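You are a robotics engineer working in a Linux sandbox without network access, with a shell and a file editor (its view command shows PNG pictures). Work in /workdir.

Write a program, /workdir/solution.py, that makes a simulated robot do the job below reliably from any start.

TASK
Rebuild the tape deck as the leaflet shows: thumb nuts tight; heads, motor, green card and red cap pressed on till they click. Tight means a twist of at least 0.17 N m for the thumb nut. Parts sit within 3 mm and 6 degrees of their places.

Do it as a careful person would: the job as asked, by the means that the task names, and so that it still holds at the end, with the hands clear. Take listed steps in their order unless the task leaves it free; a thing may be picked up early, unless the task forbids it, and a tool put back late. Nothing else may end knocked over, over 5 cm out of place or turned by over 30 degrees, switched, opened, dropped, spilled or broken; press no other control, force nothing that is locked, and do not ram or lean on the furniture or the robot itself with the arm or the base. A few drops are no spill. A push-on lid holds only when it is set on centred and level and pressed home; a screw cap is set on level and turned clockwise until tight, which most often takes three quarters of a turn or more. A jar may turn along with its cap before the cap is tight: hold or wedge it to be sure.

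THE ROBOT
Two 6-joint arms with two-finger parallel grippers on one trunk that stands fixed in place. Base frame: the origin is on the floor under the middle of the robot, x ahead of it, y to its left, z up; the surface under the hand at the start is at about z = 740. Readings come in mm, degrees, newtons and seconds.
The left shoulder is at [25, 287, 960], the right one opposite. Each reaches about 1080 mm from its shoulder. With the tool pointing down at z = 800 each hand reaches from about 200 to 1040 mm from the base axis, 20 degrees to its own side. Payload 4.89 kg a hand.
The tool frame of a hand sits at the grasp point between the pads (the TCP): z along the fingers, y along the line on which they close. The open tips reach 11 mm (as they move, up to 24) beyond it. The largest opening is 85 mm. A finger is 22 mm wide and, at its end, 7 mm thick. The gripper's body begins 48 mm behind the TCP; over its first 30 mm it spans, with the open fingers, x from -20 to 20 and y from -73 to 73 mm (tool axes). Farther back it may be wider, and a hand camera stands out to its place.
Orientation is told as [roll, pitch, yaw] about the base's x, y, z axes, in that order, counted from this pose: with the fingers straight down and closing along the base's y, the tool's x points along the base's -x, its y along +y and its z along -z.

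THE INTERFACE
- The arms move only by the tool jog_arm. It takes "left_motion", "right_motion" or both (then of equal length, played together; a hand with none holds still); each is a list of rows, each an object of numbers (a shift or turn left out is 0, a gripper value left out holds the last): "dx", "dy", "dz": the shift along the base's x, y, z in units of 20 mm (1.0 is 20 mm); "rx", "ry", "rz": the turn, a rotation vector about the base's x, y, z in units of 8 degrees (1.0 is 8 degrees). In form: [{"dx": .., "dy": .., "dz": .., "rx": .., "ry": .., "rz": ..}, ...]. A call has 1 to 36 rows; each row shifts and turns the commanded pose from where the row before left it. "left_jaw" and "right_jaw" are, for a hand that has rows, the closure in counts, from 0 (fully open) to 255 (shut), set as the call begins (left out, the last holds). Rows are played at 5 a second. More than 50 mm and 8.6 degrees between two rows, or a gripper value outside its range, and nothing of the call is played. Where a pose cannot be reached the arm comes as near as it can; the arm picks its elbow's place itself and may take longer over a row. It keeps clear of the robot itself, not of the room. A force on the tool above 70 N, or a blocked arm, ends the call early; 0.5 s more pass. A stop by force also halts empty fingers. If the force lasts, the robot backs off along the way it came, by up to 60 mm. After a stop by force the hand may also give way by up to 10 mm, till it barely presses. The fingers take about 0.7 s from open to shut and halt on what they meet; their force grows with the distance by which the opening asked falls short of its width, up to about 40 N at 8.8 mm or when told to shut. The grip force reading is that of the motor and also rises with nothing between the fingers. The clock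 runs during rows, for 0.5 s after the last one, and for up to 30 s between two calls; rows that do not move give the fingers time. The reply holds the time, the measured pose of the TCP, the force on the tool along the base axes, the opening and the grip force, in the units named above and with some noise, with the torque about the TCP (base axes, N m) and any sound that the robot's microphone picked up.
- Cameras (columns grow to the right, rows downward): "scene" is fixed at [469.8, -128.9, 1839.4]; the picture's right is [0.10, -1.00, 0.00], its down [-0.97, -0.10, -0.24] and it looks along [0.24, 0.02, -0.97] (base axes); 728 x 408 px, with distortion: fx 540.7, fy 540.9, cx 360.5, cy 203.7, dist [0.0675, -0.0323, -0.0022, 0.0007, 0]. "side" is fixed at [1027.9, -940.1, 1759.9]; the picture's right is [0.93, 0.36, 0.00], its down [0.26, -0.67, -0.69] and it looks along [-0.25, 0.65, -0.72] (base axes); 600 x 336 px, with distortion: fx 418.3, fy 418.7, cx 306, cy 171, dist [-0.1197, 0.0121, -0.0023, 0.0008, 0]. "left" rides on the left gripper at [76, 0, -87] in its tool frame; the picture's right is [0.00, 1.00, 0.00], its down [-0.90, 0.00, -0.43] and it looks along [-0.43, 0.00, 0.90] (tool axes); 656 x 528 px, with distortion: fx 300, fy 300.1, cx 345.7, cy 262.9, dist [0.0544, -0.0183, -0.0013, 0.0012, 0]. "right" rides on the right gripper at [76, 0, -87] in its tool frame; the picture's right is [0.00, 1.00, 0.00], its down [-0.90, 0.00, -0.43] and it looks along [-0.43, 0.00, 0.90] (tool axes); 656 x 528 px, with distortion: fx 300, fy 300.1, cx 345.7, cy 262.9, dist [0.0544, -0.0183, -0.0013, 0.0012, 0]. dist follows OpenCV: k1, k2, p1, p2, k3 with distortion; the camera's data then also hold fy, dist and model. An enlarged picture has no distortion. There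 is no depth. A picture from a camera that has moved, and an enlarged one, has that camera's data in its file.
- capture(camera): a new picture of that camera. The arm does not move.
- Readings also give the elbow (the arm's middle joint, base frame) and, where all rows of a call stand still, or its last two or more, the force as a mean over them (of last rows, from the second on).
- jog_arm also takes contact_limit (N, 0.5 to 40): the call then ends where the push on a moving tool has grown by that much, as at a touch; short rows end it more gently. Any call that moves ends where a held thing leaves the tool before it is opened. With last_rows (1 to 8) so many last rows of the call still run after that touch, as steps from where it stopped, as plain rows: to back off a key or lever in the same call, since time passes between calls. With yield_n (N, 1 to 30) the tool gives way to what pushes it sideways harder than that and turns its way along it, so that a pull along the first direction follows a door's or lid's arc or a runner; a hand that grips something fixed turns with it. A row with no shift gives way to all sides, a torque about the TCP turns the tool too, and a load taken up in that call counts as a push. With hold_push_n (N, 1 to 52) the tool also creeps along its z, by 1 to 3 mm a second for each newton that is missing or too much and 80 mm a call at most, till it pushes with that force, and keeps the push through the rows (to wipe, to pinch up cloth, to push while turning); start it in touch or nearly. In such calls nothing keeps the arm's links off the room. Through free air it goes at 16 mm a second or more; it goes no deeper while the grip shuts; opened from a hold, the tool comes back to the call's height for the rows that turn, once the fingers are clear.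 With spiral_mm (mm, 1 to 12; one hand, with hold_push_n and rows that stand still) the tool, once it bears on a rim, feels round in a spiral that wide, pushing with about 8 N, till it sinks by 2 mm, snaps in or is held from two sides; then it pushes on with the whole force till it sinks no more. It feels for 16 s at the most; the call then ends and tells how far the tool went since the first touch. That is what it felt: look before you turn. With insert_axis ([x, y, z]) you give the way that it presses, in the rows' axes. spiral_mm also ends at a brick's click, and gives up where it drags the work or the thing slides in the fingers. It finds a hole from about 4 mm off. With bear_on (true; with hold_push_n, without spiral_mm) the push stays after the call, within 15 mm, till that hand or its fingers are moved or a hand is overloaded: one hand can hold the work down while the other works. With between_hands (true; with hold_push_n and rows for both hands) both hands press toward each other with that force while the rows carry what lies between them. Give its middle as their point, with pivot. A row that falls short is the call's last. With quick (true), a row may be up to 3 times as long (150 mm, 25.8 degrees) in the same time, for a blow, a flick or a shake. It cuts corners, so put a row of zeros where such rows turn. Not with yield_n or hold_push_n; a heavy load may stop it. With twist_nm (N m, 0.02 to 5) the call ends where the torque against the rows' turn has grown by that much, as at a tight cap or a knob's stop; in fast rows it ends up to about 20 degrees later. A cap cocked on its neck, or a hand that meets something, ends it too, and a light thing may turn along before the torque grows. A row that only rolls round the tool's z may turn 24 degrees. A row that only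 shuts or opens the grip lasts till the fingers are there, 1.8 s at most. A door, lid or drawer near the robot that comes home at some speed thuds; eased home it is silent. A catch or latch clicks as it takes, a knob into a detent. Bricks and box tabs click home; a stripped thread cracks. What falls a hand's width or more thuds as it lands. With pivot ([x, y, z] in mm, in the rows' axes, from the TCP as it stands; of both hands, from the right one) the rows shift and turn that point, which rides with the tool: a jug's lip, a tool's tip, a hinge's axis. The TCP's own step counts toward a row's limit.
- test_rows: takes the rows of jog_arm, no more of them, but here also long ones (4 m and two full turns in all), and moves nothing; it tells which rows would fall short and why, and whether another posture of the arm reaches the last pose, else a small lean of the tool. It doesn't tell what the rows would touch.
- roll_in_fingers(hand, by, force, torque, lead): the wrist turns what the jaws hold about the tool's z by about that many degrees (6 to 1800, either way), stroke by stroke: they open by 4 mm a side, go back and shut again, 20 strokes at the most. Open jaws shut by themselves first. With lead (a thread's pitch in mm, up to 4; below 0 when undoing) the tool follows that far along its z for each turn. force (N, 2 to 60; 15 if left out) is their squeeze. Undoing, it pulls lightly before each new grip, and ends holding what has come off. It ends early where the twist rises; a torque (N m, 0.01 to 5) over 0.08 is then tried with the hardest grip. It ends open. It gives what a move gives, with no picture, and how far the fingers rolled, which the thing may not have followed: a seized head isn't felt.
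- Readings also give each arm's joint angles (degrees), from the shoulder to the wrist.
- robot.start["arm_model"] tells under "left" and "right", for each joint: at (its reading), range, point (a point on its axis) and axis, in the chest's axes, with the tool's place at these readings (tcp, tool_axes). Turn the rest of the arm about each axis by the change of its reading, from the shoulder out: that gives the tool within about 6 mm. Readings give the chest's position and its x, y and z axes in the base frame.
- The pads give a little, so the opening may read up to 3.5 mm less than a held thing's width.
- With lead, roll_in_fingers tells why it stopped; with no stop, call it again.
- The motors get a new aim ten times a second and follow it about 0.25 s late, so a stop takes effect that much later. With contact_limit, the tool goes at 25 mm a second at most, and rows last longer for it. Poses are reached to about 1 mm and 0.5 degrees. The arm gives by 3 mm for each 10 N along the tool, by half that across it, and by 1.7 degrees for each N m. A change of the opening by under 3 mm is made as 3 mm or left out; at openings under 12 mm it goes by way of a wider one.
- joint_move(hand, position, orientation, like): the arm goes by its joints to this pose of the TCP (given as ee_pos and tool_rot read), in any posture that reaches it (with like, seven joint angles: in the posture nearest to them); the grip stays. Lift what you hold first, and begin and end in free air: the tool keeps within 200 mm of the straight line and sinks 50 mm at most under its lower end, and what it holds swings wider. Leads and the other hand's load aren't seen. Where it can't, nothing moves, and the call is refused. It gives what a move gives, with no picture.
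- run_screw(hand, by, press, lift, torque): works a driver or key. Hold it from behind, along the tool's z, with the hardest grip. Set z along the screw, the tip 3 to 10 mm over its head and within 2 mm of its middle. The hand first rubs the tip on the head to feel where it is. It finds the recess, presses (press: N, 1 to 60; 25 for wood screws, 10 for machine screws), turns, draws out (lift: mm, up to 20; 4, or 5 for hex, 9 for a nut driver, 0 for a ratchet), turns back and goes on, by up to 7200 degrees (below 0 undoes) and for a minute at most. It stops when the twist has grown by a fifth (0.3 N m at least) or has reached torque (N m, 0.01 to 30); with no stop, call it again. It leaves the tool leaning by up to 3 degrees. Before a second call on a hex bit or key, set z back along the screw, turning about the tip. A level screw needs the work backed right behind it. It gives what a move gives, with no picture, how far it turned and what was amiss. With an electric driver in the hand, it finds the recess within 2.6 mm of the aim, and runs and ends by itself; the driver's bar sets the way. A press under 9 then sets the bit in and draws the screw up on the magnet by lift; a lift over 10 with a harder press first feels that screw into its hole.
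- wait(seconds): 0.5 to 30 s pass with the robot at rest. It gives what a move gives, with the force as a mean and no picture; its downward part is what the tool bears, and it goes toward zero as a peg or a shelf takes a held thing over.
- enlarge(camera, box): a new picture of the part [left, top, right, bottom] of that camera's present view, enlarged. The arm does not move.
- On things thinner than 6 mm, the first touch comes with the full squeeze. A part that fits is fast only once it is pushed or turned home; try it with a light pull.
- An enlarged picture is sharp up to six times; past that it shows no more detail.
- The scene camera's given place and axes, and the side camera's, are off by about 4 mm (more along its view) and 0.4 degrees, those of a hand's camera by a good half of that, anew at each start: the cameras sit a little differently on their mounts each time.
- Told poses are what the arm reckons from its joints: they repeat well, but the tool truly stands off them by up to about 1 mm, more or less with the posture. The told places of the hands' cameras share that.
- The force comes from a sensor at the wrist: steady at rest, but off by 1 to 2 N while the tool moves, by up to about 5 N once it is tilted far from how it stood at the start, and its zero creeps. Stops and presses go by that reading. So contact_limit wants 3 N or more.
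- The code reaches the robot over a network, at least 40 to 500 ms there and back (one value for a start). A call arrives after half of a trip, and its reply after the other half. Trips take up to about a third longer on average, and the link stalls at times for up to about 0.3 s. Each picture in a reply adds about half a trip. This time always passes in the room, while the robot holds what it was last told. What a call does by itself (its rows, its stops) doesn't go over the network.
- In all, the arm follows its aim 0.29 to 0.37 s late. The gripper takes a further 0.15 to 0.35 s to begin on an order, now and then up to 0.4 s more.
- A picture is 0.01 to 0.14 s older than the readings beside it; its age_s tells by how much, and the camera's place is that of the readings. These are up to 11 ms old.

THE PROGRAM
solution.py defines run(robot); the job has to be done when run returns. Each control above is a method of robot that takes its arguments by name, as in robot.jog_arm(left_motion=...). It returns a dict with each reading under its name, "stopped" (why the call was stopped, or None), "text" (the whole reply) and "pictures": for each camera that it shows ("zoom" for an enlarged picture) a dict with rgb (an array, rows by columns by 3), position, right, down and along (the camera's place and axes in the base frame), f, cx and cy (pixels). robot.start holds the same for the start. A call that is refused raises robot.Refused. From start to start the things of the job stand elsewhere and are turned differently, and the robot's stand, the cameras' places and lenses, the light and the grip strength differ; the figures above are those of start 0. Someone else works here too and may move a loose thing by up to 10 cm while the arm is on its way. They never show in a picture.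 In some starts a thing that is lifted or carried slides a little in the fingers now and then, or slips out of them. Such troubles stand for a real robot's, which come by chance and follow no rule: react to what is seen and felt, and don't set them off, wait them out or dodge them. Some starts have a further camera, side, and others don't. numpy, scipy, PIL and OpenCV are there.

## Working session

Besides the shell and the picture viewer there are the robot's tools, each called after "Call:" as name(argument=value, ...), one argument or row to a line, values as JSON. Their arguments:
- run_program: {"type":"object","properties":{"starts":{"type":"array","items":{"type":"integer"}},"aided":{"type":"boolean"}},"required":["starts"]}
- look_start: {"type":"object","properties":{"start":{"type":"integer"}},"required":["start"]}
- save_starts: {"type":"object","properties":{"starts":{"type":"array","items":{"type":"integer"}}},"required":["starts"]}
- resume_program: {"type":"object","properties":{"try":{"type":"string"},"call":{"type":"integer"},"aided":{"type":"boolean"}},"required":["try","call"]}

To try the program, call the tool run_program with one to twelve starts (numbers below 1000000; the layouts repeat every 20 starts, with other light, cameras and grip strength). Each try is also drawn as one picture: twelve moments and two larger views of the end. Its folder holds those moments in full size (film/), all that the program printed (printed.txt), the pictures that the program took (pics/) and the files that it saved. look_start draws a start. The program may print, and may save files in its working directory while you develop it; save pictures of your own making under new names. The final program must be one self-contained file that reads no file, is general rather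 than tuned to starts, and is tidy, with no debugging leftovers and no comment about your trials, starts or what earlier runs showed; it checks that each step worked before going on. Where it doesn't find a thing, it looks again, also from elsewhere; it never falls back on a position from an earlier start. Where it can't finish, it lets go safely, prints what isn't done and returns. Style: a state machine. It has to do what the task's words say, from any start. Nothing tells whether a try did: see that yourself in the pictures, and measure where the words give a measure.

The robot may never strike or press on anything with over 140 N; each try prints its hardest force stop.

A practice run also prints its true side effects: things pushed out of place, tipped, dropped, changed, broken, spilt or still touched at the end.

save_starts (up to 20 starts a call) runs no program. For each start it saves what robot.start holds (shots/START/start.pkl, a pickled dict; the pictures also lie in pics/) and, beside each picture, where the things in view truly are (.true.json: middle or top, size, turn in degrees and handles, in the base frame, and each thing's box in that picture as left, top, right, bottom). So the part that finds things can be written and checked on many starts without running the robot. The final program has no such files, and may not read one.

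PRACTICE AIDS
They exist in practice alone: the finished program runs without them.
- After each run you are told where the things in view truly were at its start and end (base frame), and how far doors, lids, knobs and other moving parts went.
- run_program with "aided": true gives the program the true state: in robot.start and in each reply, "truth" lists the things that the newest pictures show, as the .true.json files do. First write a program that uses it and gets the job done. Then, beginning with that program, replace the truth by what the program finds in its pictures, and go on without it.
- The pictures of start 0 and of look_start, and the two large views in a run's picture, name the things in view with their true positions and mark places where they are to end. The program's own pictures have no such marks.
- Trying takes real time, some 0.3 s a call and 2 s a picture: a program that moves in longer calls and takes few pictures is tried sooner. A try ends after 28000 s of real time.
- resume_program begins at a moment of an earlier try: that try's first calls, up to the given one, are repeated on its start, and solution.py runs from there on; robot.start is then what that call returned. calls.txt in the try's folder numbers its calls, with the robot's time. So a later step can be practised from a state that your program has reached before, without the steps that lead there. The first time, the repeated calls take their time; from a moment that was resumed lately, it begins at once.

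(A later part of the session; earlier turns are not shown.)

```bash
cd /workdir && cat src/40_scene.py
```

```text
# ---------------------------------------------------------------- the scene

GRID_CORNER, GRID_SIZE = np.array([200.0, -800.0]), (1100, 1600)
LEVEL = (20, 20, 1e-4, 1e-4, 1e-4, 20)


class Trouble(Exception):
    """Something did not go as planned."""


@dataclass(eq=False)
class Thing:
    kind: Kind
    pose: np.ndarray
    likeness: float = 0.0

    @property
    def middle(self):
        return apply(self.pose, self.kind.shape.middle)

    @property
    def upright(self):
        return self.pose[2, 2] > 0.95


def placements(things):
    return [(thing.kind.shape, thing.pose) for thing in things]


def from_above(view, mask, height):
    """A mask of the view, cast on the level grid of 1 mm cells at this height."""
    lens = np.array([[view.focal, 0, view.centre[0]], [0, view.focal, view.centre[1]], [0, 0, 1]])
    plane = np.c_[[0, 1, 0], [1, 0, 0], (*GRID_CORNER, height) - view.eye]
    return cv2.warpPerspective(mask.astype(np.uint8), lens @ view.camera[:3, :3].T @ plane, GRID_SIZE[::-1],
                               flags=cv2.INTER_NEAREST | cv2.WARP_INVERSE_MAP) > 0


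def chart(views, height, known=()):
    """The cells that some view shows, and those of them that some view shows as bare table."""
    seen, bare = np.zeros((2, *GRID_SIZE), bool)
    for view in views:
        clear = ~view.silhouette((view.gripper, view.tool), *known, grow=5 * view.focal / (view.eye[2] - TABLE))
        seen |= from_above(view, clear, height)
        bare |= from_above(view, clear & ~view.foreign, height)
    return seen, bare


def patches(mask, smallest):
    """The outlines, in the base frame, of the mask's patches of at least this area."""
    outlines = cv2.findContours(mask.astype(np.uint8), cv2.RETR_EXTERNAL, cv2.CHAIN_APPROX_NONE)[0]
    return [np.float32(outline[:, 0, ::-1] + GRID_CORNER) for outline in outlines
            if cv2.contourArea(outline) >= smallest]


def cells(points):
    """Points of the base frame as the corners of a polygon on the grid."""
    return (np.asarray(points)[:, :2] - GRID_CORNER)[:, ::-1].round().astype(np.int32)


def rectangle(outline):
    """The middle, the length, the width and the heading of the rectangle round an outline."""
    middle, (length, width), yaw = cv2.minAreaRect(outline)
    return (middle, length, width, yaw) if length > width else (middle, width, length, yaw + 90)


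def best_view(views, points, others=(), share=0.8):
    """The view that shows the points best, if any shows that share of them."""
    middle = points.mean(0)
    shown = [(view.inside(view.project(points)[0]) & view.unblocked(points, others)).mean() for view in views]
    sharp = [view.focal * (view.eye[2] - middle[2]) / np.sum((view.eye - middle) ** 2) for view in views]
    best = int(np.argmax(np.power(shown, 4) * sharp))
    return views[best] if shown[best] >= share else None


def likeness(view, kind, pose, others, covered):
    """How well the picture bears out such a part there, from 0 to about 1: by its edges, by its
    colour, and by the table showing round it but not through it."""
    per_mm = view.per_mm(apply(pose, kind.shape.middle))
    body = view.silhouette((kind.shape, pose))
    away = cv2.distanceTransform((~body).astype(np.uint8), cv2.DIST_L2, 3)
    rim, body = (away > 2) & (away < 3 + 2 * per_mm) & ~covered, body & ~covered
    if not body.any():
        return 0.0
    outline = view.foreign[body].mean() - (view.foreign[rim].mean() if rim.any() else 0)
    colour = min(1.0, view.tinted(kind.colour[:3])[body].mean() / kind.colour[3])
    edges = support([view], kind.shape, pose, others, max(0.5, 1.2 / per_mm))
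    return float(np.sqrt(colour) * (outline + edges) / 2)


class Patch:
    """Something on the table, in a coarse picture that is 1 on it, -1 on the bare table and 0
    where the view is blocked."""

    def __init__(self, view, outline, covered):
        self.view = view
        self.spot, self.length, _, self.direction = rectangle(outline)
        middle = np.array([*self.spot, TABLE + 8])
        self.scale = 1 / view.per_mm(middle)
        self.size = int(2 * self.length + 50)
        self.corner = view.project(middle)[0] - self.size / 2 / self.scale
        self.picture = self.crop(np.where(covered, 0, np.where(view.foreign, 1, -1)))
        own = np.zeros(self.picture.shape, np.uint8)
        cv2.fillPoly(own, [self.pixels(np.c_[outline, np.full(len(outline), middle[2])]).astype(np.int32)], 1)
        self.own = cv2.dilate(own, disc(4)) > 0

    def crop(self, image):
        return cv2.warpAffine(np.float32(image), np.c_[np.eye(2), -self.corner] * self.scale, (self.size,) * 2)

    def pixels(self, points):
        return (self.view.project(points)[0] - self.corner) * self.scale

    def match(self, shape, pose):
        """Slides the shape's silhouette over the patch; returns the best score and its pose."""
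        solids = [self.pixels(apply(pose, solid)) for solid in shape.solids]
        low, high = np.vstack(solids).min(0) - 6, np.vstack(solids).max(0) + 7
        body = np.zeros((high - low)[::-1].astype(int), np.uint8)
        if max(body.shape) > self.size:
            return -1.0, pose
        for solid in solids:
            cv2.fillConvexPoly(body, cv2.convexHull(np.int32((solid - low - 0.5) * 8 + 4)), 1, shift=3)
        rim = cv2.dilate(body, disc(5)) - cv2.dilate(body, disc(2))
        scores = cv2.matchTemplate(np.where(self.own, self.picture, np.minimum(self.picture, 0)),
                                   np.float32(body / body.sum() - rim / rim.sum()) / 2, cv2.TM_CCORR)
        _, score, _, at = cv2.minMaxLoc(scores)
        middle = apply(pose, shape.middle)
        ray = self.view.ray(self.view.project(middle)[0] + (at - low) / self.scale)
        return score, shift(*(self.view.eye + ray * (middle[2] - self.view.eye[2]) / ray[2] - middle)) @ pose

    def guesses(self, kind):
        """The poses in which such a part would best make this patch."""
        extent = np.ptp(kind.shape.outline, axis=0)
        tinted = self.crop(self.view.tinted(kind.colour[:3]))[self.own].sum()
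        if extent[0] > 1.8 * self.length + 10 or tinted < 0.2 * kind.colour[3] * extent[0] * extent[1]:
            return []
        guesses = []
        for rest in (np.eye(4), *kind.rests):
            yaws = range(0, 360, 10) if rest[2, 2] < 0.5 else [0] if kind.round else range(0, 180, 10)
            matches = [self.match(kind.shape, kind.resting(rest, self.spot, yaw))
                       for yaw in ([self.direction] if kind is BAR else yaws)]
            peaks = [(score, kind, pose) for i, (score, pose) in enumerate(matches)
                     if score >= max(matches[(i + near) % len(matches)][0] for near in range(-3, 4))]
            guesses += sorted(peaks, key=lambda peak: -peak[0])[:4]
        return guesses


def recognise(view, outline, kinds, others):
    """The likeliest part of these kinds that lies within the outline, if any is likely."""
    covered = view.silhouette((view.gripper, view.tool), *others, grow=3)
    patch = Patch(view, outline, covered)
    guesses = sorted((guess for kind in kinds for guess in patch.guesses(kind)), key=lambda guess: -guess[0])
    things = []
    for match, kind, pose in guesses:
        if match > guesses[0][0] - 0.25:
            pose = fit([view], kind.shape, pose, LEVEL, others=others)
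            things.append(Thing(kind, pose, likeness(view, kind, pose, others, covered)))
    return max((thing for thing in things if thing.likeness > 0.45), key=lambda thing: thing.likeness, default=None)


def unknown_thing(outline):
    middle, length, width, yaw = rectangle(outline)
    return Thing(Kind("unknown thing", Shape(boxes=[block(length / 2, width / 2, 0, 25)], step=5.0)),
                 placed(turn("z", yaw), (*middle, TABLE)))


class Scene:
    """What is known of the table: the deck, the leaflet, the mounted and the loose things."""

    def __init__(self, views):
        _, bare = chart(views, TABLE + 4)
        outlines = patches(cv2.morphologyEx(bare.astype(np.uint8), cv2.MORPH_OPEN, disc(8)), 20000)
        if not outlines:
            raise Trouble("the table is not in sight")
        table = np.zeros(GRID_SIZE, np.uint8)
        cv2.fillConvexPoly(table, cv2.convexHull(cells(np.vstack(outlines))), 1)
        self.table = cv2.erode(table, disc(9)) > 0
        self.mounted = []
        self.loose = []
        self.deck = self.find_deck(views)
        self.leaflet = self._find_leaflet(views)

    def _large_patches(self, views, height):
        seen, bare = chart(views, height)
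        solid = cv2.morphologyEx((self.table & seen & ~bare).astype(np.uint8), cv2.MORPH_CLOSE, disc(4))
        return [rectangle(outline) for outline in patches(cv2.morphologyEx(solid, cv2.MORPH_OPEN, disc(40)), 1)]

    def find_deck(self, views):
        """The deck's pose, wherever it stands in these views."""
        guesses = []
        for middle, length, width, yaw in self._large_patches(views, TABLE + PLATE - 2):
            if abs(length - 270) < 35 and abs(width - 190) < 35:
                near = sorted(views, key=lambda view: distance(view.eye, middle))[:6]
                for flip in (0, 180):
                    pose = placed(turn("z", yaw + flip), (*middle, TABLE + PLATE))
                    for view in near:
                        found = fit([view], DECK, pose, LEVEL, reaches=(8, 6, 4, 2))
                        guesses.append((support([view], DECK, found, self.on_deck(found), 1.2), pose, found))
        if not guesses:
            raise Trouble("the chassis is not in sight")
        pose = max(guesses, key=lambda guess: sum(other[0] for other in guesses if other[1] is guess[1]))[1]
        return fit(sorted(views, key=lambda view: distance(view.eye, pose[:3, 3]))[:6], DECK, pose, LEVEL,
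                   reaches=(8, 6, 4, 3, 2))

    def _find_leaflet(self, views):
        for middle, length, width, yaw in self._large_patches(views, TABLE + 4):
            if length > 350:
                back = turn("z", yaw + (90 if np.sin(np.radians(yaw)) < 0 else -90))
                return placed(back, (*middle, TABLE)) @ shift(-width / 2, 0, 0)
        raise Trouble("the leaflet is not in sight")

    def on_deck(self, deck):
        """The (shape, pose) pairs of the mounted parts, for this pose of the deck."""
        return [(step.kind.shape, deck @ shift(*step.place)) for step in self.mounted]

    def fixtures(self):
        """The (shape, pose) pairs of the deck, of what is mounted on it and of the leaflet."""
        return [(DECK, self.deck), *self.on_deck(self.deck), (LEAFLET, self.leaflet)]

    def notice(self, views, spot=(0, 0), reach=np.inf):
        """Renews the loose things within reach of the spot, as far as these views show them."""
        deck = self.fixtures()[:-1]
        kinds = dict.fromkeys(step.kind for step in STEPS if step not in self.mounted)
        self.loose = [thing for thing in self.loose if distance(thing.middle, spot) > reach
                      or not best_view(views, apply(thing.pose, thing.kind.shape.outline), deck)]
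        for _ in range(3):
            known = placements(self.loose)
            seen, bare = chart(views, TABLE + 8, self.fixtures() + known)
            solid = cv2.morphologyEx((self.table & seen & ~bare).astype(np.uint8), cv2.MORPH_CLOSE, disc(2))
            unknown = []
            for outline in patches(cv2.morphologyEx(solid, cv2.MORPH_OPEN, disc(3)), 50):
                middle = outline.mean(0)
                border = np.c_[middle + 1.2 * (outline - middle), np.full(len(outline), TABLE + 8)]
                view = best_view(views, border[::len(border) // 12], deck, 0.5)
                if view and distance(middle, spot) < reach:
                    near = [pair for pair in known if distance(pair[1][:3, 3], middle) < pair[0].radius + 80]
                    thing = recognise(view, outline, kinds, deck + near)
                    (self.loose if thing else unknown).append(thing or unknown_thing(outline))
            if len(self.loose) == len(known):
                break
        self.loose += unknown

    def refit_deck(self, view, others):
        """Corrects the deck's pose by a close view; tells whether the view bears it out."""
        others = self.on_deck(self.deck) + others
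        for reaches in ((2, 1.4, 1, 0.7, 0.7), (8, 6, 4, 3, 2, 1.4, 1, 0.7)):
            deck = fit([view], DECK, self.deck, (5, 5, 0.05, 1e-4, 1e-4, 1), others=others, reaches=reaches)
            if support([view], DECK, deck, others) > 0.5:
                self.deck = deck
                return True
        return False

    def rise(self, view, step):
        """How far above its place the view shows a step's part on its pin; None if it is not there."""
        shape, place, others = step.kind.shape, self.deck @ shift(*step.place), self.fixtures()[:-1]
        poses = [fit([view], shape, raised(place, height), (0.2, 0.2, 3, 1e-4, 1e-4, 3), others=others)
                 for height in np.arange(0, step.pin_top - step.place[2] + 2, 3.5)]
        supports = [support([view], shape, pose, others) for pose in poses]
        best = int(np.argmax(np.add(supports, 0.1 * (np.arange(len(poses)) == 0))))
        trace("rise", view, step, poses, supports, best, others)
        return poses[best][2, 3] - place[2, 3] if supports[best] > 0.25 else None
```

```bash
cd /workdir && cat src/50_arm.py src/60_plan.py
```

```text
# ---------------------------------------------------------------- the arms

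JAW_OPENINGS = (0, 8.8, 18.4, 31.3, 45.2, 58.5, 72.4, 85.3)
JAW_COUNTS = (255, 230, 200, 160, 120, 80, 40, 0)
OPEN = 85.0
LONGEST_STRETCH = 815.0


class Link:
    """The robot, and what it has read last."""

    def __init__(self, robot):
        self.robot = robot
        self.readings = dict(robot.start)
        self.clicked = False

    def call(self, control, **arguments):
        try:
            reply = getattr(self.robot, control)(**arguments)
        except self.robot.Refused as refusal:
            raise Trouble(f"{control} was refused: {refusal}") from None
        self.readings.update(reply)
        self.clicked |= any(line.startswith("heard") and ("snap" in line or "click" in line)
                            for line in reply["text"].splitlines())
        return reply


@dataclass
class Posture:
    """The arm's elbow and wrist joints, how far it is stretched and how far its hand is twisted."""
    joints: np.ndarray
    stretch: float
    azimuth: float
    twist: float


class Arm:
    def __init__(self, link, name):
        self.link, self.name = link, name
        self.side = 1 if name == "left" else -1
        self.base = np.array([60.0, 420.0 * self.side, 960.0])
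        self.lens = link.readings["pictures"][name]
        camera = shift(*self.lens["position"])
        camera[:3, :3] = np.array([self.lens[axis] for axis in ("right", "down", "along")]).T
        camera[:3, :3] = Rotation.from_matrix(camera[:3, :3]).as_matrix()
        self.mount = inverse(self.pose) @ camera
        self.parking = tool_pose((420, 650 * self.side, 1080), 0)

    def reading(self, name):
        return self.link.readings[f"{self.name}_{name}"]

    @property
    def pose(self):
        pose = shift(*self.reading("ee_pos"))
        pose[:3, :3] = Rotation.from_euler("xyz", self.reading("tool_rot"), degrees=True).as_matrix()
        return pose @ FINGERS_DOWN

    @property
    def opening(self):
        return self.reading("opening")

    def posture(self, pose):
        """How the arm stands when the tool has this pose, if it can."""
        along = pose[:3, 2]
        wrist = pose[:3, 3] - 242 * along
        away = distance(wrist, self.base)
        if away < 250:
            return None
        azimuth = np.radians(heading(wrist - self.base)) + self.side * np.arcsin(134 / away)
        ahead, aside = turn("z", np.degrees(azimuth))[:3, :2].T
        outward = np.cross(along, aside)
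        outward /= np.linalg.norm(outward)
        inner = wrist - 100 * outward + 127 * self.side * aside
        out, up = (inner - self.base) @ ahead, inner[2] - self.base[2]
        stretch = float(np.hypot(out, up))
        twist = np.degrees(np.arctan2(np.cross(outward, pose[:3, 0]) @ along, -outward @ pose[:3, 0]))
        if not 200 < stretch < LONGEST_STRETCH or abs(twist) > 170 or abs(along @ aside) > 0.9:
            return None
        rise = np.arctan2(up, out) + np.arccos((stretch ** 2 + 425 ** 2 - 392 ** 2) / (850 * stretch))
        elbow = self.base + 425 * (np.cos(rise) * ahead + np.sin(rise) * UP)
        joints = np.array([elbow, inner, wrist - 100 * outward, wrist + 15 * outward])
        return Posture(joints, stretch, float(np.degrees(azimuth)), float(twist))

    def _attitude(self, pose):
        """The tool's lean, and its yaw as counted without passing the wrist's stop."""
        lean = lean_of(-pose[:3, 2])
        facing = heading(pose[:3, 3] - 242 * pose[:3, 2] - self.base) + 12 * self.side
        return lean, facing + wrap(heading(-(spin(-lean) @ pose)[:3, 0]) - facing)

    def line(self, start, goal, pace=40.0):
        """The poses of the rows that lead straight from one pose to another."""
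        (lean, yaw), (last_lean, last_yaw) = self._attitude(start), self._attitude(goal)
        run, tip = goal[:3, 3] - start[:3, 3], last_lean - lean
        count = int(max(np.linalg.norm(run) / pace, (np.linalg.norm(tip) + abs(last_yaw - yaw)) / 8)) + 1
        return [placed(spin(lean + share * tip) @ turn("z", yaw + share * (last_yaw - yaw)) @ FINGERS_DOWN,
                       start[:3, 3] + share * run) for share in np.arange(1, count + 1) / count]

    def jog(self, rows, **options):
        return self.link.call("jog_arm", **{f"{self.name}_motion": rows}, **options)

    def play(self, poses, **options):
        """Goes through the poses and comes to rest; returns why it was stopped, if it was."""
        rows = []
        for start, end in zip([self.pose, *poses], poses):
            step = *(end[:3, 3] - start[:3, 3]) / 20, *rotation_between(start, end) / 8
            rows.append(dict(zip(("dx", "dy", "dz", "rx", "ry", "rz"), map(float, step))))
        rows.append({})
        for first in range(0, len(rows), 36):
            stopped = self.jog(rows[first:first + 36], **options)["stopped"]
            if stopped:
                return stopped
        return None

    def follow(self, poses, **options):
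        """Goes a way on which nothing is expected to be met."""
        stopped = self.play(poses, **options)
        if stopped:
            raise Trouble(f"the {self.name} arm was {stopped}")

    def move(self, goal, pace=40.0, **options):
        self.follow(self.line(self.pose, goal, pace), **options)

    def settle(self, goal):
        """Corrects what is left of the way to the goal; the arm ignores steps of under a millimetre."""
        for _ in range(2):
            if (distance(self.pose[:3, 3], goal[:3, 3]) > 0.35
                    or np.linalg.norm(rotation_between(self.pose, goal)) > 0.4):
                self.play([raised(goal, 4), goal])

    def jaws(self, opening):
        """The option of a move that sets the fingers to this opening."""
        return {f"{self.name}_jaw": int(round(np.interp(opening, JAW_OPENINGS, JAW_COUNTS)))}

    def set_fingers(self, opening):
        self.jog([{}, {}], **self.jaws(opening))

    def enlarge(self, box):
        picture = self.link.call("enlarge", camera=self.name, box=[int(side) for side in box])
        return View(picture["pictures"]["zoom"], self.pose, self.mount, self.opening)

    def look_at(self, points):
        """An enlarged view that holds the points, as far as the camera sees them."""
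        local = apply(inverse(self.pose @ self.mount), points)
        flat = local[:, :2] / np.maximum(local[:, 2:], 20)
        size = np.array(self.lens["rgb"].shape[1::-1])
        bulge = 1 + self.lens["dist"][0] * np.minimum((flat ** 2).sum(1, keepdims=True), 1)
        pixels = np.clip(flat * bulge * self.lens["f"] + (self.lens["cx"], self.lens["cy"]), 0, size)
        half = size / 2 * np.clip((np.ptp(pixels, axis=0) / size).max(), 1 / 6, 0.95)
        middle = np.clip((pixels.min(0) + pixels.max(0)) / 2, half, size - half)
        return self.enlarge([*(middle - half), *(middle + half)])

# ---------------------------------------------------------------- planning

HOVER = 95.0
BALL = np.array([direction / np.linalg.norm(direction) for direction in np.array(
    np.meshgrid(*[(-2, -1, 0, 1, 2)] * 2, (-2, -1, 0))).reshape(3, -1).T if np.abs(direction).max() == 2])


def surface(box, step):
    """Points all over a box."""
    spans = [np.linspace(low, high, int((high - low) / step) + 2) for low, high in np.reshape(box, (3, 2))]
    points = np.array(np.meshgrid(*spans)).reshape(3, -1).T
    return points[((points == points.min(0)) | (points == points.max(0))).any(1)]


@cache
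def hand_points(opening):
    """Points all over the hand and its camera, in the tool's frame."""
    boxes = [*gripper_boxes(opening), (62, 97, -20, 20, -117, -81), (-55, -31, -16, 16, -122, -80)]
    body = [(40 * np.cos(angle), 40 * np.sin(angle), z)
            for angle in np.arange(24) * np.pi / 12 for z in range(-95, -240, -12)]
    return np.vstack([body, *(surface(box, 4 if box[5] > 0 else 7) for box in boxes)])


class Space:
    """How high things stand at each cell of the table, for telling where a hand has room."""

    def __init__(self, obstacles):
        self.heights = np.full(GRID_SIZE, TABLE, np.float32)
        solids = [apply(pose, solid) for shape, pose in obstacles for solid in shape.solids]
        for solid in sorted(solids, key=lambda solid: solid[:, 2].max()):
            cv2.fillConvexPoly(self.heights, cv2.convexHull(cells(solid)), float(solid[:, 2].max()))
        self.tight, self.wide = (cv2.dilate(self.heights, disc(margin)) for margin in (2, 7))

    def clearances(self, points):
        """How far the points are above the things, these being widened a little and a good deal."""
        at = tuple(np.clip(cells(points)[:, ::-1], 0, np.subtract(GRID_SIZE, 1)).T)
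        return (points[:, 2] - self.tight[at]).min(), (points[:, 2] - self.wide[at]).min()

    def room(self, arm, pose, opening, load=np.zeros((0, 3))):
        """The arm's posture and the clearances of arm, hand and load, or None if out of reach."""
        posture = arm.posture(pose)
        if posture is None:
            return None
        elbow, inner = posture.joints[:2]
        joints = np.vstack([posture.joints, *(inner + share * (elbow - inner) for share in (0.15, 0.3, 0.5))])
        limbs = (joints[:, None] + 52 * BALL).reshape(-1, 3)
        return posture, *self.clearances(np.vstack([apply(pose, hand_points(int(opening))), apply(pose, load), limbs]))

    def cost(self, arm, pose, opening, rise=HOVER):
        """How awkward it is to come down to this pose; infinite if that cannot be done."""
        above = arm.posture(raised(pose, rise))
        room = above and self.room(arm, pose, opening)
        if not room or room[1] < 0.7:
            return np.inf
        posture, _, wide = room
        return (2 * (wide < 0.7) + max(0, max(posture.stretch, above.stretch) - 770) / 20
                + abs(posture.twist) / 300 + max(0, abs(posture.twist) - 140) / 15)

    def route(self, arm, goal, opening, load=np.zeros((0, 3))):
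        """The rows of a free way from where the tool is to the goal."""
        start = arm.pose
        for rise in (0, 30, 70, 120, 200):
            height = max(start[2, 3], goal[2, 3]) + rise
            first, last = (raised(pose, height - pose[2, 3]) for pose in (start, goal))
            for back in (0, 120, 250):
                corners = [start, *(shift(*(back * (arm.base - pose[:3, 3]) * (1, 1, 0)
                                            / distance(arm.base, pose[:3, 3]))) @ pose for pose in (first, last)), goal]
                legs = [leg for leg in zip(corners, corners[1:]) if not np.allclose(*leg, atol=0.01)]
                rooms = (self.room(arm, pose, opening, load) for leg in legs for pose in arm.line(*leg, 12))
                if all(room and room[2] > 6 for room in rooms):
                    return [pose for leg in legs for pose in arm.line(*leg)]
        raise Trouble(f"the {arm.name} arm has no free way")


def grasp(kind, angle, swing, rest=None):
    """The tool's pose in a part's frame, closing across the part at this angle and swung away from
    its axis, and the width between the pads. rest is the part's pose, if it does not stand."""
    width = kind.widths[0 if kind.round else int(angle % 180 == 0)]
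    tool = tool_pose((0, 0, 0), angle, swing)
    across, along = tool[:3, 0], tool[:3, 2]
    if rest is None:
        slope = abs(across[2])
        edge = np.clip(2.5 / max(slope, 1e-6), 4, 11)
        tip = (kind.hold + edge * slope) * UP + (11 - edge) * across * np.sign(across[2])
    else:
        tip = kind.waist * UP + 6 * along
        for up, floor in ((UP, 0), (rest[2, :3], (kind.shape.outline @ rest[2, :3]).min())):
            tip += up * max(0, floor + 1.5 + 11 * abs(across @ up) - tip @ up)
    return placed(tool, tip - fingertip(width) * along), width


@dataclass
class Plan:
    """An arm takes a thing with the tool at pick, and sets it down with the tool at put."""
    cost: float
    arm: Arm
    thing: Thing
    width: float
    opening: float
    pick: np.ndarray
    put: np.ndarray = None
    mounts: bool = False


class Planner:
    """Finds how a loose thing gets to its place: at once, or by way of a free spot on the table."""

    def __init__(self, scene, arms, thing, step):
        self.scene, self.arms, self.thing, self.step = scene, arms, thing, step
        self.space = Space(scene.fixtures() + placements(other for other in scene.loose if other is not thing))
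        self.seats = [seat for arm in arms for seat in self._seats(arm)]

    def _angles(self):
        return range(0, 360, 15 if self.thing.kind.round else 90)

    def _seats(self, arm):
        """The ways in which this arm can hold the part at its place."""
        kind, place = self.step.kind, self.scene.deck @ shift(*self.step.place)
        for angle in self._angles():
            tool, width = grasp(kind, angle, 0)
            tool = tool @ shift(kind.off_centre, 0, 0)
            cost = self.space.cost(arm, place @ tool, width + 6, self.step.hover)
            if cost < np.inf and width < 70:
                yield Plan(cost, arm, self.thing, width, width + 6, place @ tool)

    def picks(self, arm, pose, swings):
        """The ways in which this arm can take the part from that pose, the best first."""
        kind, upright, picks = self.thing.kind, pose[2, 2] > 0.95, []
        for angle, swing in product(self._angles(), swings):
            tool, width = grasp(kind, angle, swing, None if upright else pose)
            tool = pose @ tool @ shift(kind.off_centre, 0, 0)
            if abs(tool[2, 1]) < 0.13 and tool[2, 2] < -0.4 and width < 70:
                lean = np.degrees(np.arccos(min(1.0, -tool[2, 2])))
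                for gap in (6.0, 3.5):
                    cost = self.space.cost(arm, tool, width + 2 * gap)
                    if cost < np.inf:
                        turning = np.linalg.norm(rotation_between(arm.pose, tool)) / 200
                        picks.append(Plan(cost + (6 - gap) + turning + (lean / 30) ** 2, arm, self.thing,
                                          width, width + 2 * gap, tool))
                        break
        return sorted(picks, key=lambda pick: pick.cost)

    def direct(self, pose):
        plans = [replace(pick, cost=pick.cost + seat.cost + distance(arm.pose[:3, 3], pose[:3, 3]) / 500,
                         put=seat.pick, mounts=True)
                 for arm in {seat.arm for seat in self.seats} for pick in self.picks(arm, pose, [0])
                 for seat in self.seats if seat.arm is arm and seat.width == pick.width]
        return min(plans, key=lambda plan: plan.cost, default=None)

    def _spots(self):
        """Free spots on the table, those least out of the way first."""
        free = (self.space.heights <= TABLE) & self.scene.table
        room = cv2.distanceTransform(free.astype(np.uint8), cv2.DIST_L2, 5)[::25, ::25]
        room -= self.thing.kind.shape.radius
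        spots = np.argwhere(room > 22) * 25 + GRID_CORNER
        place = apply(self.scene.deck, self.step.place)
        ways = sum(np.linalg.norm(spots - end[:2], axis=1) for end in (self.thing.middle, place))
        costs = ways / 300 + np.maximum(0, 50 - room[room > 22]) / 15
        return [(costs[i], spots[i]) for i in np.argsort(costs)]

    def _by_table(self, swings, rest, onward):
        """The best plan that sets the thing down so resting, where onward finds a next step."""
        kind, pose, best = self.thing.kind, self.thing.pose, None
        picks = {}
        for arm in self.arms:
            for pick in self.picks(arm, pose, swings):
                held = inverse(pick.pick) @ pose
                picks.setdefault((arm, *np.round(held[:3, 2], 1)), (pick, held))
        picks = sorted(picks.values(), key=lambda entry: entry[0].cost)[:8]
        for detour, spot in self._spots() if picks else ():
            if best and detour + picks[0][0].cost + 2 > best.cost:
                break
            puts = []
            for (pick, held), yaw in product(picks, range(0, 360, 30)):
                goal = kind.resting(rest, spot, yaw)
                put = goal @ inverse(held)
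                lean = np.degrees(np.arccos(min(1.0, -put[2, 2])))
                if lean < 66:
                    cost = detour + pick.cost + (lean / 30) ** 2 + self.space.cost(pick.arm, put, pick.width + 10)
                    puts.append((replace(pick, cost=cost, put=put), goal))
            for plan, goal in sorted(puts, key=lambda entry: entry[0].cost)[:2]:
                if plan.cost < (best.cost if best else np.inf) and onward(goal):
                    best = plan
        return best

    def plan(self):
        """The next move of the thing, or None if no hand can take it where it lies."""
        pose, standing = self.thing.pose, np.eye(4)
        if self.thing.upright:
            return self.direct(pose) or self._by_table(range(-60, 61, 10), standing, self.direct)
        swings = [sign * swing for sign in (1, -1) for swing in range(25, 70, 10)]
        return self._by_table(swings, standing, self.direct) or self._by_table(
            range(-150, 151, 10), placed(pose, 0), lambda goal: any(self.picks(arm, goal, swings) for arm in self.arms))
```

```bash
cd /workdir && cat src/70_job.py; cat devrun.py; cat lg.sh
```

```text
# ---------------------------------------------------------------- the job

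SURVEY = ((500, 330, 0), (780, 330, 0), (790, 420, 20), (690, 40, 0), (500, 40, 0))
SURVEY_HEIGHT = 1080
SURVEY_BOXES = ((0, 0, 370, 298), (286, 0, 656, 298))
SETBACKS = 10           # allowed for one step
TIGHT = 0.17            # N m


def around(point, reach):
    return point + reach * np.array([[1, 1, 0], [1, -1, 0], [-1, 1, 0], [-1, -1, 0]])


class Job:
    """The state machine. Each state is a method that returns the next one; trouble in any state
    leads to recover."""

    def __init__(self, robot):
        self.link = Link(robot)
        self.arms = [Arm(self.link, name) for name in HANDS]
        self.scene = None
        self.todo = list(STEPS)
        self.plan = None
        self.held = None        # the held part's pose in the tool's frame
        self.leads = []         # (spot, reach) pairs where a missing part may be
        self.setbacks = []

    def run(self):
        state = self.survey
        while state:
            trace("state", self, state)
            try:
                state = state()
            except Trouble as trouble:
                trace("trouble", self, trouble)
                self.setbacks.append(str(trouble))
                state = self.recover if len(self.setbacks) < SETBACKS else self.give_up

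    @property
    def step(self):
        return self.todo[0]

    @property
    def arm(self):
        return self.plan.arm

    # ------------------------------------------------------------ getting about and looking

    def space(self):
        return Space(self.scene.fixtures() + placements(self.scene.loose) if self.scene else [])

    def travel(self, arm, goal, opening=None):
        """Takes the tool to the goal by a free way, with the other arm out of the way."""
        space = self.space()
        for other in self.arms:
            if other is not arm and distance(other.pose[:3, 3], other.parking[:3, 3]) > 20:
                other.follow(space.route(other, other.parking, other.opening))
        load = np.zeros((0, 3)) if self.held is None else apply(self.held, self.step.kind.shape.outline)
        way = space.route(arm, goal, max(arm.opening, opening or 0), load)
        arm.follow(way, **(arm.jaws(opening) if opening else {}))

    def look_down(self, spot, reach, arms, twist=0):
        """A view of the table within reach of the spot, from as steeply above as a hand gets."""
        spot, space, options = np.array([*spot[:2], TABLE]), self.space(), []
        for arm, lean, aside in product(arms, (0, -15, 15, -30, 30, 45), (0, 40, -40, 140, -140)):
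            pose = tool_pose(spot, heading(spot - arm.base) + twist + aside, lean) @ shift(0, 0, -100 - reach)
            room = space.room(arm, pose, OPEN)
            if room and room[2] > 20:
                options.append((abs(lean) + max(lean, 0) + abs(aside) / 10
                                + distance(arm.pose[:3, 3], spot) / 50, arm, pose))
        if not options:
            raise Trouble("no camera gets over the spot")
        _, arm, pose = min(options, key=lambda option: option[0])
        self.travel(arm, pose, OPEN if self.held is None else None)
        return arm.look_at(around(spot, reach))

    def calibrate(self, arm):
        middle, space, views = self.scene.deck[:3, 3], self.space(), []
        for twist, height in ((0, 150), (90, 260), (150, 150), (-90, 260), (-150, 150)):
            pose = tool_pose(middle + height * UP, heading(middle - arm.base) + 10 * arm.side + twist)
            nearer = (arm.base - middle) * (1, 1, 0) / distance(arm.base, middle)
            for back in range(0, 160, 20):
                room = space.room(arm, shift(*back * nearer) @ pose, OPEN)
                if room and room[2] > 20 and room[0].stretch < 800:
                    self.travel(arm, shift(*back * nearer) @ pose)
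                    views.append(arm.look_at(apply(self.scene.deck, DECK.outline)))
                    break
        arm.mount, self.scene.deck = calibrate(views, arm.mount, self.scene.deck)
        trace("calibrated", self, arm, views)

    # ------------------------------------------------------------ the part in the hand

    def gripping(self):
        return -3.5 < self.arm.opening - self.plan.width < 2

    def measure_held(self, view):
        """Finds how the part sits between the pads, where it may have slid and tipped."""
        shape, tool = self.step.kind.shape, view.tool
        before = self.held
        self.held = inverse(tool) @ fit([view], shape, tool @ self.held, (2, 1, 0.2, 0.2, 1, 0.5), tool)
        trace("held", self, view, before)

    def look_at_held(self):
        shape = self.step.kind.shape
        self.measure_held(self.arm.look_at(around(apply(self.arm.pose @ self.held, shape.middle), shape.radius + 3)))

    def seated(self):
        """The tool's pose that puts the held part at its place."""
        step, tool = self.step, self.plan.put
        tool = spin(-lean_of((tool @ self.held)[:3, 2])) @ tool
        if not step.kind.round:
            skew = heading(self.scene.deck[:3, 0]) - heading((tool @ self.held)[:3, 0])
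            tool = turn("z", wrap(2 * skew) / 2) @ tool
        return shift(*(apply(self.scene.deck, step.place) - (tool @ self.held)[:3, 3])) @ tool

    def gap(self):
        """How far the held part is above its place."""
        return (self.arm.pose @ self.held)[2, 3] - apply(self.scene.deck, self.step.place)[2]

    def let_go(self, rise):
        self.arm.set_fingers(max(self.arm.opening, self.plan.width + 7))
        self.held = None
        self.arm.move(raised(self.arm.pose, rise), 20)

    # ------------------------------------------------------------ states: finding

    def survey(self):
        """Looks over the whole table with both hands."""
        views = {arm: [] for arm in self.arms}
        for arm, (x, y, lean) in product(self.arms, SURVEY):
            self.travel(arm, tool_pose((x, y * arm.side, SURVEY_HEIGHT), 0, lean), OPEN)
            views[arm] += [arm.enlarge(box) for box in SURVEY_BOXES]
        every = [view for arm in self.arms for view in views[arm]]
        if self.scene:
            self.scene.deck = self.scene.find_deck(every)
        else:
            self.scene = Scene(every)
            for arm in reversed(self.arms):
                self.calibrate(arm)
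                for view in views[arm]:
                    view.mount_on(arm.mount)
        self.scene.loose = []
        self.scene.notice(every)
        self.leads = [(thing.middle, 50) for thing in self.scene.loose if thing.likeness < 0.6]
        trace("scene", self, every)
        return self.choose

    def choose(self):
        """Picks the part for the next step and plans its move."""
        if not self.todo:
            return self.finish
        place = apply(self.scene.deck, self.step.place)
        things = [thing for thing in self.scene.loose if thing.kind is self.step.kind]
        for thing in sorted(things, key=lambda thing: distance(thing.middle, place) - 1000 * thing.likeness):
            self.plan = Planner(self.scene, self.arms, thing, self.step).plan()
            if self.plan:
                return self.approach
        return self.search

    def search(self):
        """Follows the next lead to a missing part; when there is none, surveys anew."""
        if not self.leads:
            raise Trouble(f"there is no {self.step.kind.name} that a hand can take")
        spot, reach = self.leads.pop()
        view = self.look_down(spot, reach + 30, self.arms)
        self.scene.notice([view], spot, reach)
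        trace("scene", self, [view])
        return self.choose

    def approach(self):
        """Goes over the part and makes sure of it from close by."""
        thing, arm = self.plan.thing, self.arm
        self.travel(arm, raised(self.plan.pick, HOVER), OPEN)
        view = arm.look_at(around(thing.middle, thing.kind.shape.radius + 35))
        self.scene.loose.remove(thing)
        self.scene.notice([view], thing.middle, 30)
        trace("scene", self, [view])
        for found in self.scene.loose:
            if found.kind is thing.kind and distance(found.middle, thing.middle) < 30:
                self.plan = Planner(self.scene, self.arms, found, self.step).plan()
                return self.pick if self.plan else self.choose
        self.leads.append((thing.middle, 130))
        return self.search

    def find_deck(self):
        """Looks for the deck all round where it stood."""
        views = [self.look_down(self.scene.deck[:3, 3], 200, [self.arm], twist) for twist in (0, 100, -100)]
        self.scene.deck = self.scene.find_deck(views)
        trace("found deck", self, self.scene.deck[:3, 3])
        return self.aim

    # ------------------------------------------------------------ states: handling

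    def pick(self):
        plan, arm = self.plan, self.arm
        trace("plan", self)
        self.travel(arm, raised(plan.pick, HOVER), plan.opening)
        self.scene.loose.remove(plan.thing)
        self.leads.append((plan.thing.middle, 130))
        arm.move(raised(plan.pick, 36))
        arm.move(plan.pick, 5, contact_limit=6)
        arm.jog([{}], **arm.jaws(0))
        trace("read", self, "gripped")
        if not self.gripping():
            raise Trouble(f"the fingers missed the {plan.thing.kind.name}")
        self.leads.pop()
        self.held = inverse(arm.pose) @ plan.thing.pose
        arm.move(raised(plan.pick, HOVER), 20)
        trace("read", self, "lifted")
        self.look_at_held()
        return self.aim if plan.mounts else self.set_aside

    def set_aside(self):
        """Sets the part down on the table, to take it again in a better way."""
        plan, arm = self.plan, self.arm
        goal = plan.put @ inverse(plan.pick) @ plan.thing.pose
        self.travel(arm, raised(plan.put, HOVER))
        self.look_at_held()
        put = goal @ inverse(self.held)
        arm.move(raised(put, 15), 20)
        arm.play(arm.line(arm.pose, raised(put, -4), 4), contact_limit=4)
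        trace("read", self, "put")
        self.scene.loose.append(Thing(self.step.kind, goal, 1.0))
        self.let_go(HOVER)
        return self.choose

    def aim(self):
        """Holds the part over its place and measures both in one picture."""
        arm, step = self.arm, self.step
        self.travel(arm, raised(self.seated(), step.hover))
        part = step.kind.shape, arm.pose @ self.held
        view = arm.look_at(np.vstack([around(apply(self.scene.deck, step.place), 45), apply(part[1], part[0].outline)]))
        if not self.gripping():
            raise Trouble(f"the {step.kind.name} slipped")
        self.measure_held(view)
        before = self.scene.deck
        found = self.scene.refit_deck(view, [part])
        trace("deck", self, view, before)
        if not found:
            self.setbacks.append("the chassis has moved")
            return self.find_deck if len(self.setbacks) < SETBACKS else self.give_up
        return self.lower

    def lower(self):
        """Sets the part on its pin; if it bears on the pin's end, feels round for the hole."""
        arm, step, seat = self.arm, self.step, self.seated()
        length = step.pin_top - step.place[2]
        started = {"press": 3.5, "screw": 8}.get(step.fastening, 2.5)
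        entry = raised(seat, length + 5)
        arm.move(entry, 20)
        arm.settle(entry)
        trace("seat", self, seat, "entry")
        self.link.clicked = False
        arm.play(arm.line(arm.pose, raised(seat, -2.5), 4), contact_limit=8)
        trace("seat", self, seat, "lowered")
        for _ in range(2):
            if self.gap() > started and not self.link.clicked:
                arm.jog([{}, {}], hold_push_n=12, spiral_mm=3)
                trace("seat", self, seat, "spiral")
        if self.gap() > max(started, length / 2) and not self.link.clicked or not self.gripping():
            raise Trouble(f"the {step.kind.name} does not go on")
        return {"press": self.press, "screw": self.screw}.get(step.fastening, self.release)

    def press(self):
        """Presses harder and harder, till the part clicks."""
        for force in (18, 30, 40):
            if not self.link.clicked:
                self.arm.jog([{}] * 8, hold_push_n=force)
                trace("seat", self, self.seated(), "pushed")
        return self.release

    def screw(self):
        """Runs the nut down till the twist rises, and nips it up."""
        arm, seat = self.arm, self.seated()
        for _ in range(5):
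            reply = self.link.call("roll_in_fingers", hand=arm.name, by=1800, torque=1.15 * TIGHT, lead=1.0)
            trace("seat", self, seat, "rolled")
            if reply["stopped"]:
                break
        arm.jog([{"rz": 2.0}, {}])
        arm.jog([{}], **arm.jaws(0))
        arm.jog([{"rz": -0.25}] * 8, twist_nm=1.45 * TIGHT)
        trace("seat", self, seat, "nipped")
        return self.release

    def release(self):
        self.let_go(self.step.hover)
        return self.check

    def check(self):
        """Looks whether the part sits at its place, and goes on to the next step if so."""
        step, scene = self.step, self.scene
        place = scene.deck @ shift(*step.place)
        view = self.arm.look_at(around(apply(place, step.kind.shape.middle), max(45, step.kind.shape.radius + 5)))
        before = scene.deck
        scene.refit_deck(view, [(step.kind.shape, place)])
        trace("deck", self, view, before)
        rise = scene.rise(view, step)
        if step.fastening == "press" and not self.link.clicked:
            trace("NOCLICK", self)
            return self.push
        if rise is None or rise > 2.5:
            trace("DOUBT", self, rise)
        scene.mounted.append(self.todo.pop(0))
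        self.setbacks = []
        return self.choose

    def push(self):
        """Presses a part home with the shut fingertips on its top."""
        arm, step = self.arm, self.step
        top = apply(self.scene.deck, step.place) + UP * (step.kind.shape.outline[:, 2].max() + fingertip(0))
        top = tool_pose(top, heading(-arm.pose[:3, 0]))
        arm.move(raised(top, 14), 20, **arm.jaws(0))
        arm.play(arm.line(arm.pose, raised(top, -2), 4), contact_limit=6)
        for force in (30, 52):
            if not self.link.clicked:
                arm.jog([{}] * 10, hold_push_n=force)
                trace("seat", self, top, "pushed top")
        arm.move(raised(top, 40), 20)
        arm.set_fingers(OPEN)
        if not self.link.clicked:
            raise Trouble(f"the {step.kind.name} does not click")
        return self.check

    # ------------------------------------------------------------ states: ending and mending

    def recover(self):
        """Gets the hands clear, and takes the job up again from what is known."""
        if self.held is not None and not self.gripping():
            self.held = None
            self.leads.append((self.arm.pose[:3, 3], 130))
        for arm in self.arms:
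            rise = TABLE + 150 - arm.pose[2, 3]
            if rise > 0:
                if self.held is None:
                    arm.set_fingers(max(arm.opening, self.plan.opening))
                arm.move(raised(arm.pose, rise), 20)
        if self.held is None:
            return self.search if self.leads else self.survey
        if len(self.setbacks) % 3 == 0:
            self.plan = replace(self.plan, put=self.plan.pick, mounts=False)
        return self.aim if self.plan.mounts else self.set_aside

    def finish(self):
        for arm in self.arms:
            self.travel(arm, arm.parking, OPEN)
        print("The tape deck is rebuilt.")

    def give_up(self):
        """Sets down what is held, and tells what is not done."""
        if self.held is not None and self.gripping():
            self.plan = replace(self.plan, put=self.plan.pick, mounts=False)
            with suppress(Trouble):
                self.arm.move(raised(self.arm.pose, max(5, TABLE + 150 - self.arm.pose[2, 3])), 20)
                self.set_aside()
        with suppress(Trouble):
            if self.plan:
                self.let_go(HOVER)
        print(f"Stopped, because {self.setbacks[-1]}.")
        print("Not mounted:", ", ".join(step.kind.name for step in self.todo))


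def run(robot):
    Job(robot).run()
"""dev hooks: tracing, checkpoints"""
import sys,os,pickle,time,traceback
sys.path.insert(0,'/workdir')
import numpy as np,cv2
import sol,dbg
from sol import *
np.set_printoptions(precision=2,suppress=True,linewidth=200)
N=[0];calls=[0];JOB=[None]
def save(name,im):
    N[0]+=1;os.makedirs('dbg',exist_ok=True);cv2.imwrite('dbg/%03d_%s.jpg'%(N[0],name.replace(' ','_')),im,[1,88]);return N[0]
def keep(view,**k):
    os.makedirs('views',exist_ok=True)
    pickle.dump(dict(pic=dict(rgb=view.rgb.astype(np.uint8),f=view.focal,cx=view.centre[0],cy=view.centre[1]),tool=view.tool,mount=inverse(view.tool)@view.camera,opening=view.opening,**k),open('views/%03d.pkl'%N[0],'wb'))
def diff(a,b): return np.r_[b[:3,3]-a[:3,3],rotation_between(a,b)]
def P(*a): print(*a,file=LOG,flush=True)
def T(p): return '(%.0f,%.0f,%.0f y%.0f l%.0f)'%(*p[:3,3],heading(-p[:3,0]),np.degrees(np.arcsin(np.clip(p[2,0],-1,1))))
def read(job):
    a=job.arm;r=job.link.readings
    extra=[l for l in r['text'].split('\n') if not l.startswith(('left_','right_','time_s','chest','heard','left joints','right joints','stopped'))]
    return 'open %.1f grip %.0f F %s M %s stop=%s %s'%(a.opening,a.reading('grip_force'),a.reading('wrist_force'),a.reading('moment'),r['stopped'],extra)
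def state_of(job):
    sc=job.scene
    if sc is None: return None
    kn=lambda t:(t.kind.name,t.pose,t.kind.shape.outline.max(0),t.likeness)
    return dict(table=np.packbits(sc.table),deck=sc.deck,leaflet=sc.leaflet,mounted=[STEPS.index(s) for s in sc.mounted],loose=[kn(t) for t in sc.loose],mounts=[a.mount for a in job.arms],todo=[STEPS.index(s) for s in job.todo],lens=job.arms[0].lens)
def restore(job,S):
    sc=Scene.__new__(Scene);job.scene=sc;K={k.name:k for k in KINDS}
    sc.table=np.unpackbits(S['table']).reshape(GRID_SIZE)>0;sc.deck=S['deck'];sc.leaflet=S['leaflet'];sc.mounted=[STEPS[i] for i in S['mounted']]
    sc.loose=[Thing(K.get(n) or Kind('unknown thing',Shape(boxes=[block(r[0],r[1],0,25)])),p,*l) for n,p,r,*l in S['loose'] if n!='unknown'];job.todo=[STEPS[i] for i in S['todo']]
    for a,m in zip(job.arms,S['mounts']): a.mount=m
def trace(what,job,*a):
    if what=='rise':
        v=job;step,poses,sup,best,oth=a;n=save('rise '+step.kind.name,dbg.overlay(v,[(step.kind.shape,poses[best])],oth));keep(v,what='rise',step=STEPS.index(step),state=state_of(JOB[0]))
        P('  #%d rise'%n,' '.join('%s%.1f:%.2f'%('*'*(i==best),p[2,3]-764-step.place[2],s) for i,(p,s) in enumerate(zip(poses,sup)) if i<4 or i==best));return
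    if what=='trouble': P('  TROUBLE',a[0],read(job) if job.plan else '');return
    if what=='state':
        nm=a[0].__name__
        P('== %s [%s] call %d t=%.0f real=%.0f'%(nm,job.step.kind.name if job.todo else '',calls[0],job.link.readings['time_s'],time.time()-T0))
        if nm=='choose' and job.held is None: os.makedirs('ck',exist_ok=True);pickle.dump(state_of(job),open('ck/%d.pkl'%calls[0],'wb'))
    elif what=='scene':
        vs=a[0]
        if len(vs)==1:
            n=save('scene',dbg.overlay(vs[0],placements(job.scene.loose)));keep(vs[0],state=state_of(job),what='scene')
            P('  #%d'%n,[(t.kind.name[:9]+('' if t.upright else '_'),round(t.likeness,2)) for t in job.scene.loose if vs[0].inside(vs[0].project(t.middle)[0])])
        else: P('  ',[(t.kind.name[:9]+('' if t.upright else '_'),t.middle[:2].round().tolist(),round(t.likeness,2)) for t in job.scene.loose])
    elif what=='calibrated':
        arm,vs=a;nom=np.eye(4);q=np.radians(25.47);nom[:3,:3]=np.array([[0,1,0],[-np.cos(q),0,-np.sin(q)],[-np.sin(q),0,np.cos(q)]]).T;nom[:3,3]=[76,0,-87]
        P('  mount',arm.name,diff(nom,arm.mount),'deck',job.scene.deck[:3,3],round(heading(job.scene.deck[:,0]),2),'support',np.array([support([v],DECK,job.scene.deck) for v in vs]))
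        for v in vs: P('     resid',diff(job.scene.deck,fit([v],DECK,job.scene.deck,(3,3,3,1e-4,1e-4,1))));save('cal',dbg.overlay(v,[(DECK,job.scene.deck)]));keep(v,deck=job.scene.deck,what='cal',arm=arm.name)
    elif what=='fit':
        v,items=a[:2];n=save('fit '+job.step.kind.name,dbg.overlay(v,items));keep(v,what='fit',kind=job.step.kind.name,poses=[p for s,p in items],state=state_of(job))
        P('  #%d fit'%n,items[0][1][:3,3],'support',[round(support([v],s,p),2) for s,p in items],*a[2:])
    elif what=='plan':
        p=job.plan;P('  plan',p.arm.name,'%.1f w%.0f'%(p.cost,p.width),T(p.pick),T(p.put),'mounts' if p.mounts else 'aside')
    elif what=='read': P('  ',a[0],read(job))
    elif what=='held':
        v,before=a[:2];sh=job.step.kind.shape;n=save('held '+job.step.kind.name,dbg.overlay(v,[(sh,v.tool@job.held)]));keep(v,what='held',kind=job.step.kind.name,before=before,held=job.held,state=state_of(job))
        P('  #%d held'%n,job.held[:3,3],'change',diff(before,job.held),'support %.2f'%support([v],sh,v.tool@job.held),*a[2:])
    elif what=='deck':
        v,before=a[:2];oth=[(job.step.kind.shape,v.tool@job.held),*job.scene.fixtures()[1:-1]] if job.held is not None else job.scene.fixtures()[1:-1]+[(job.step.kind.shape,job.scene.deck@shift(*job.step.place))]
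        n=save('deck',dbg.overlay(v,[(DECK,job.scene.deck)],oth));pl=shift(*job.step.place)
        P('  #%d deck change'%n,diff(before@pl,job.scene.deck@pl),'support %.2f'%support([v],DECK,job.scene.deck,oth))
    elif what=='seat': P('  ',a[1],'off',diff(a[0],job.arm.pose),read(job))
    else: P('  ',what,*a)
sol.trace=trace
_call=Link.call
def call(self,control,**k):
    calls[0]+=1;r=_call(self,control,**k)
    snd=[l for l in r['text'].split('\n') if l.startswith('heard')]
    if snd: P('   SOUND',calls[0],snd)
    return r
Link.call=call
_vi=View.__init__
def vi(self,picture,tool,mount,opening): _vi(self,picture,tool,mount,opening);self.opening=opening
View.__init__=vi
def main(robot,resume=None,body=None,skip=(),after=None):
    global LOG,T0
    LOG=open('log.txt','w');T0=time.time();P('wall',time.strftime('%H:%M:%S'))
    try:
        if resume:
            S=pickle.load(open('/workdir/runs/%s/ck/%d.pkl'%resume,'rb'));calls[0]=resume[1]
            robot.start.setdefault('pictures',{})
            for h in HANDS: robot.start['pictures'][h]=S['lens']
            job=Job(robot);restore(job,S);sv=job.survey
            def first(): job.survey=sv;return job.choose
            job.survey=first
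        else: job=Job(robot)
        JOB[0]=job;job.todo=[s for s in job.todo if STEPS.index(s) not in skip]
        body(job) if body else job.run()
        if after: after(job)
        P('END real=%.0f wall=%s'%(time.time()-T0,time.strftime('%H:%M:%S')))
    except Exception:
        P(traceback.format_exc());print(traceback.format_exc()[-600:])
sed -e 's/stopped in row \([0-9]*\) ([a-z]* hand): the force on the tool changed by as much as was asked/TOUCH\1/' -e 's/stop=None \[\]//' -e 's/  */ /g' runs/$1*/log.txt | cut -c1-${2:-230}
```

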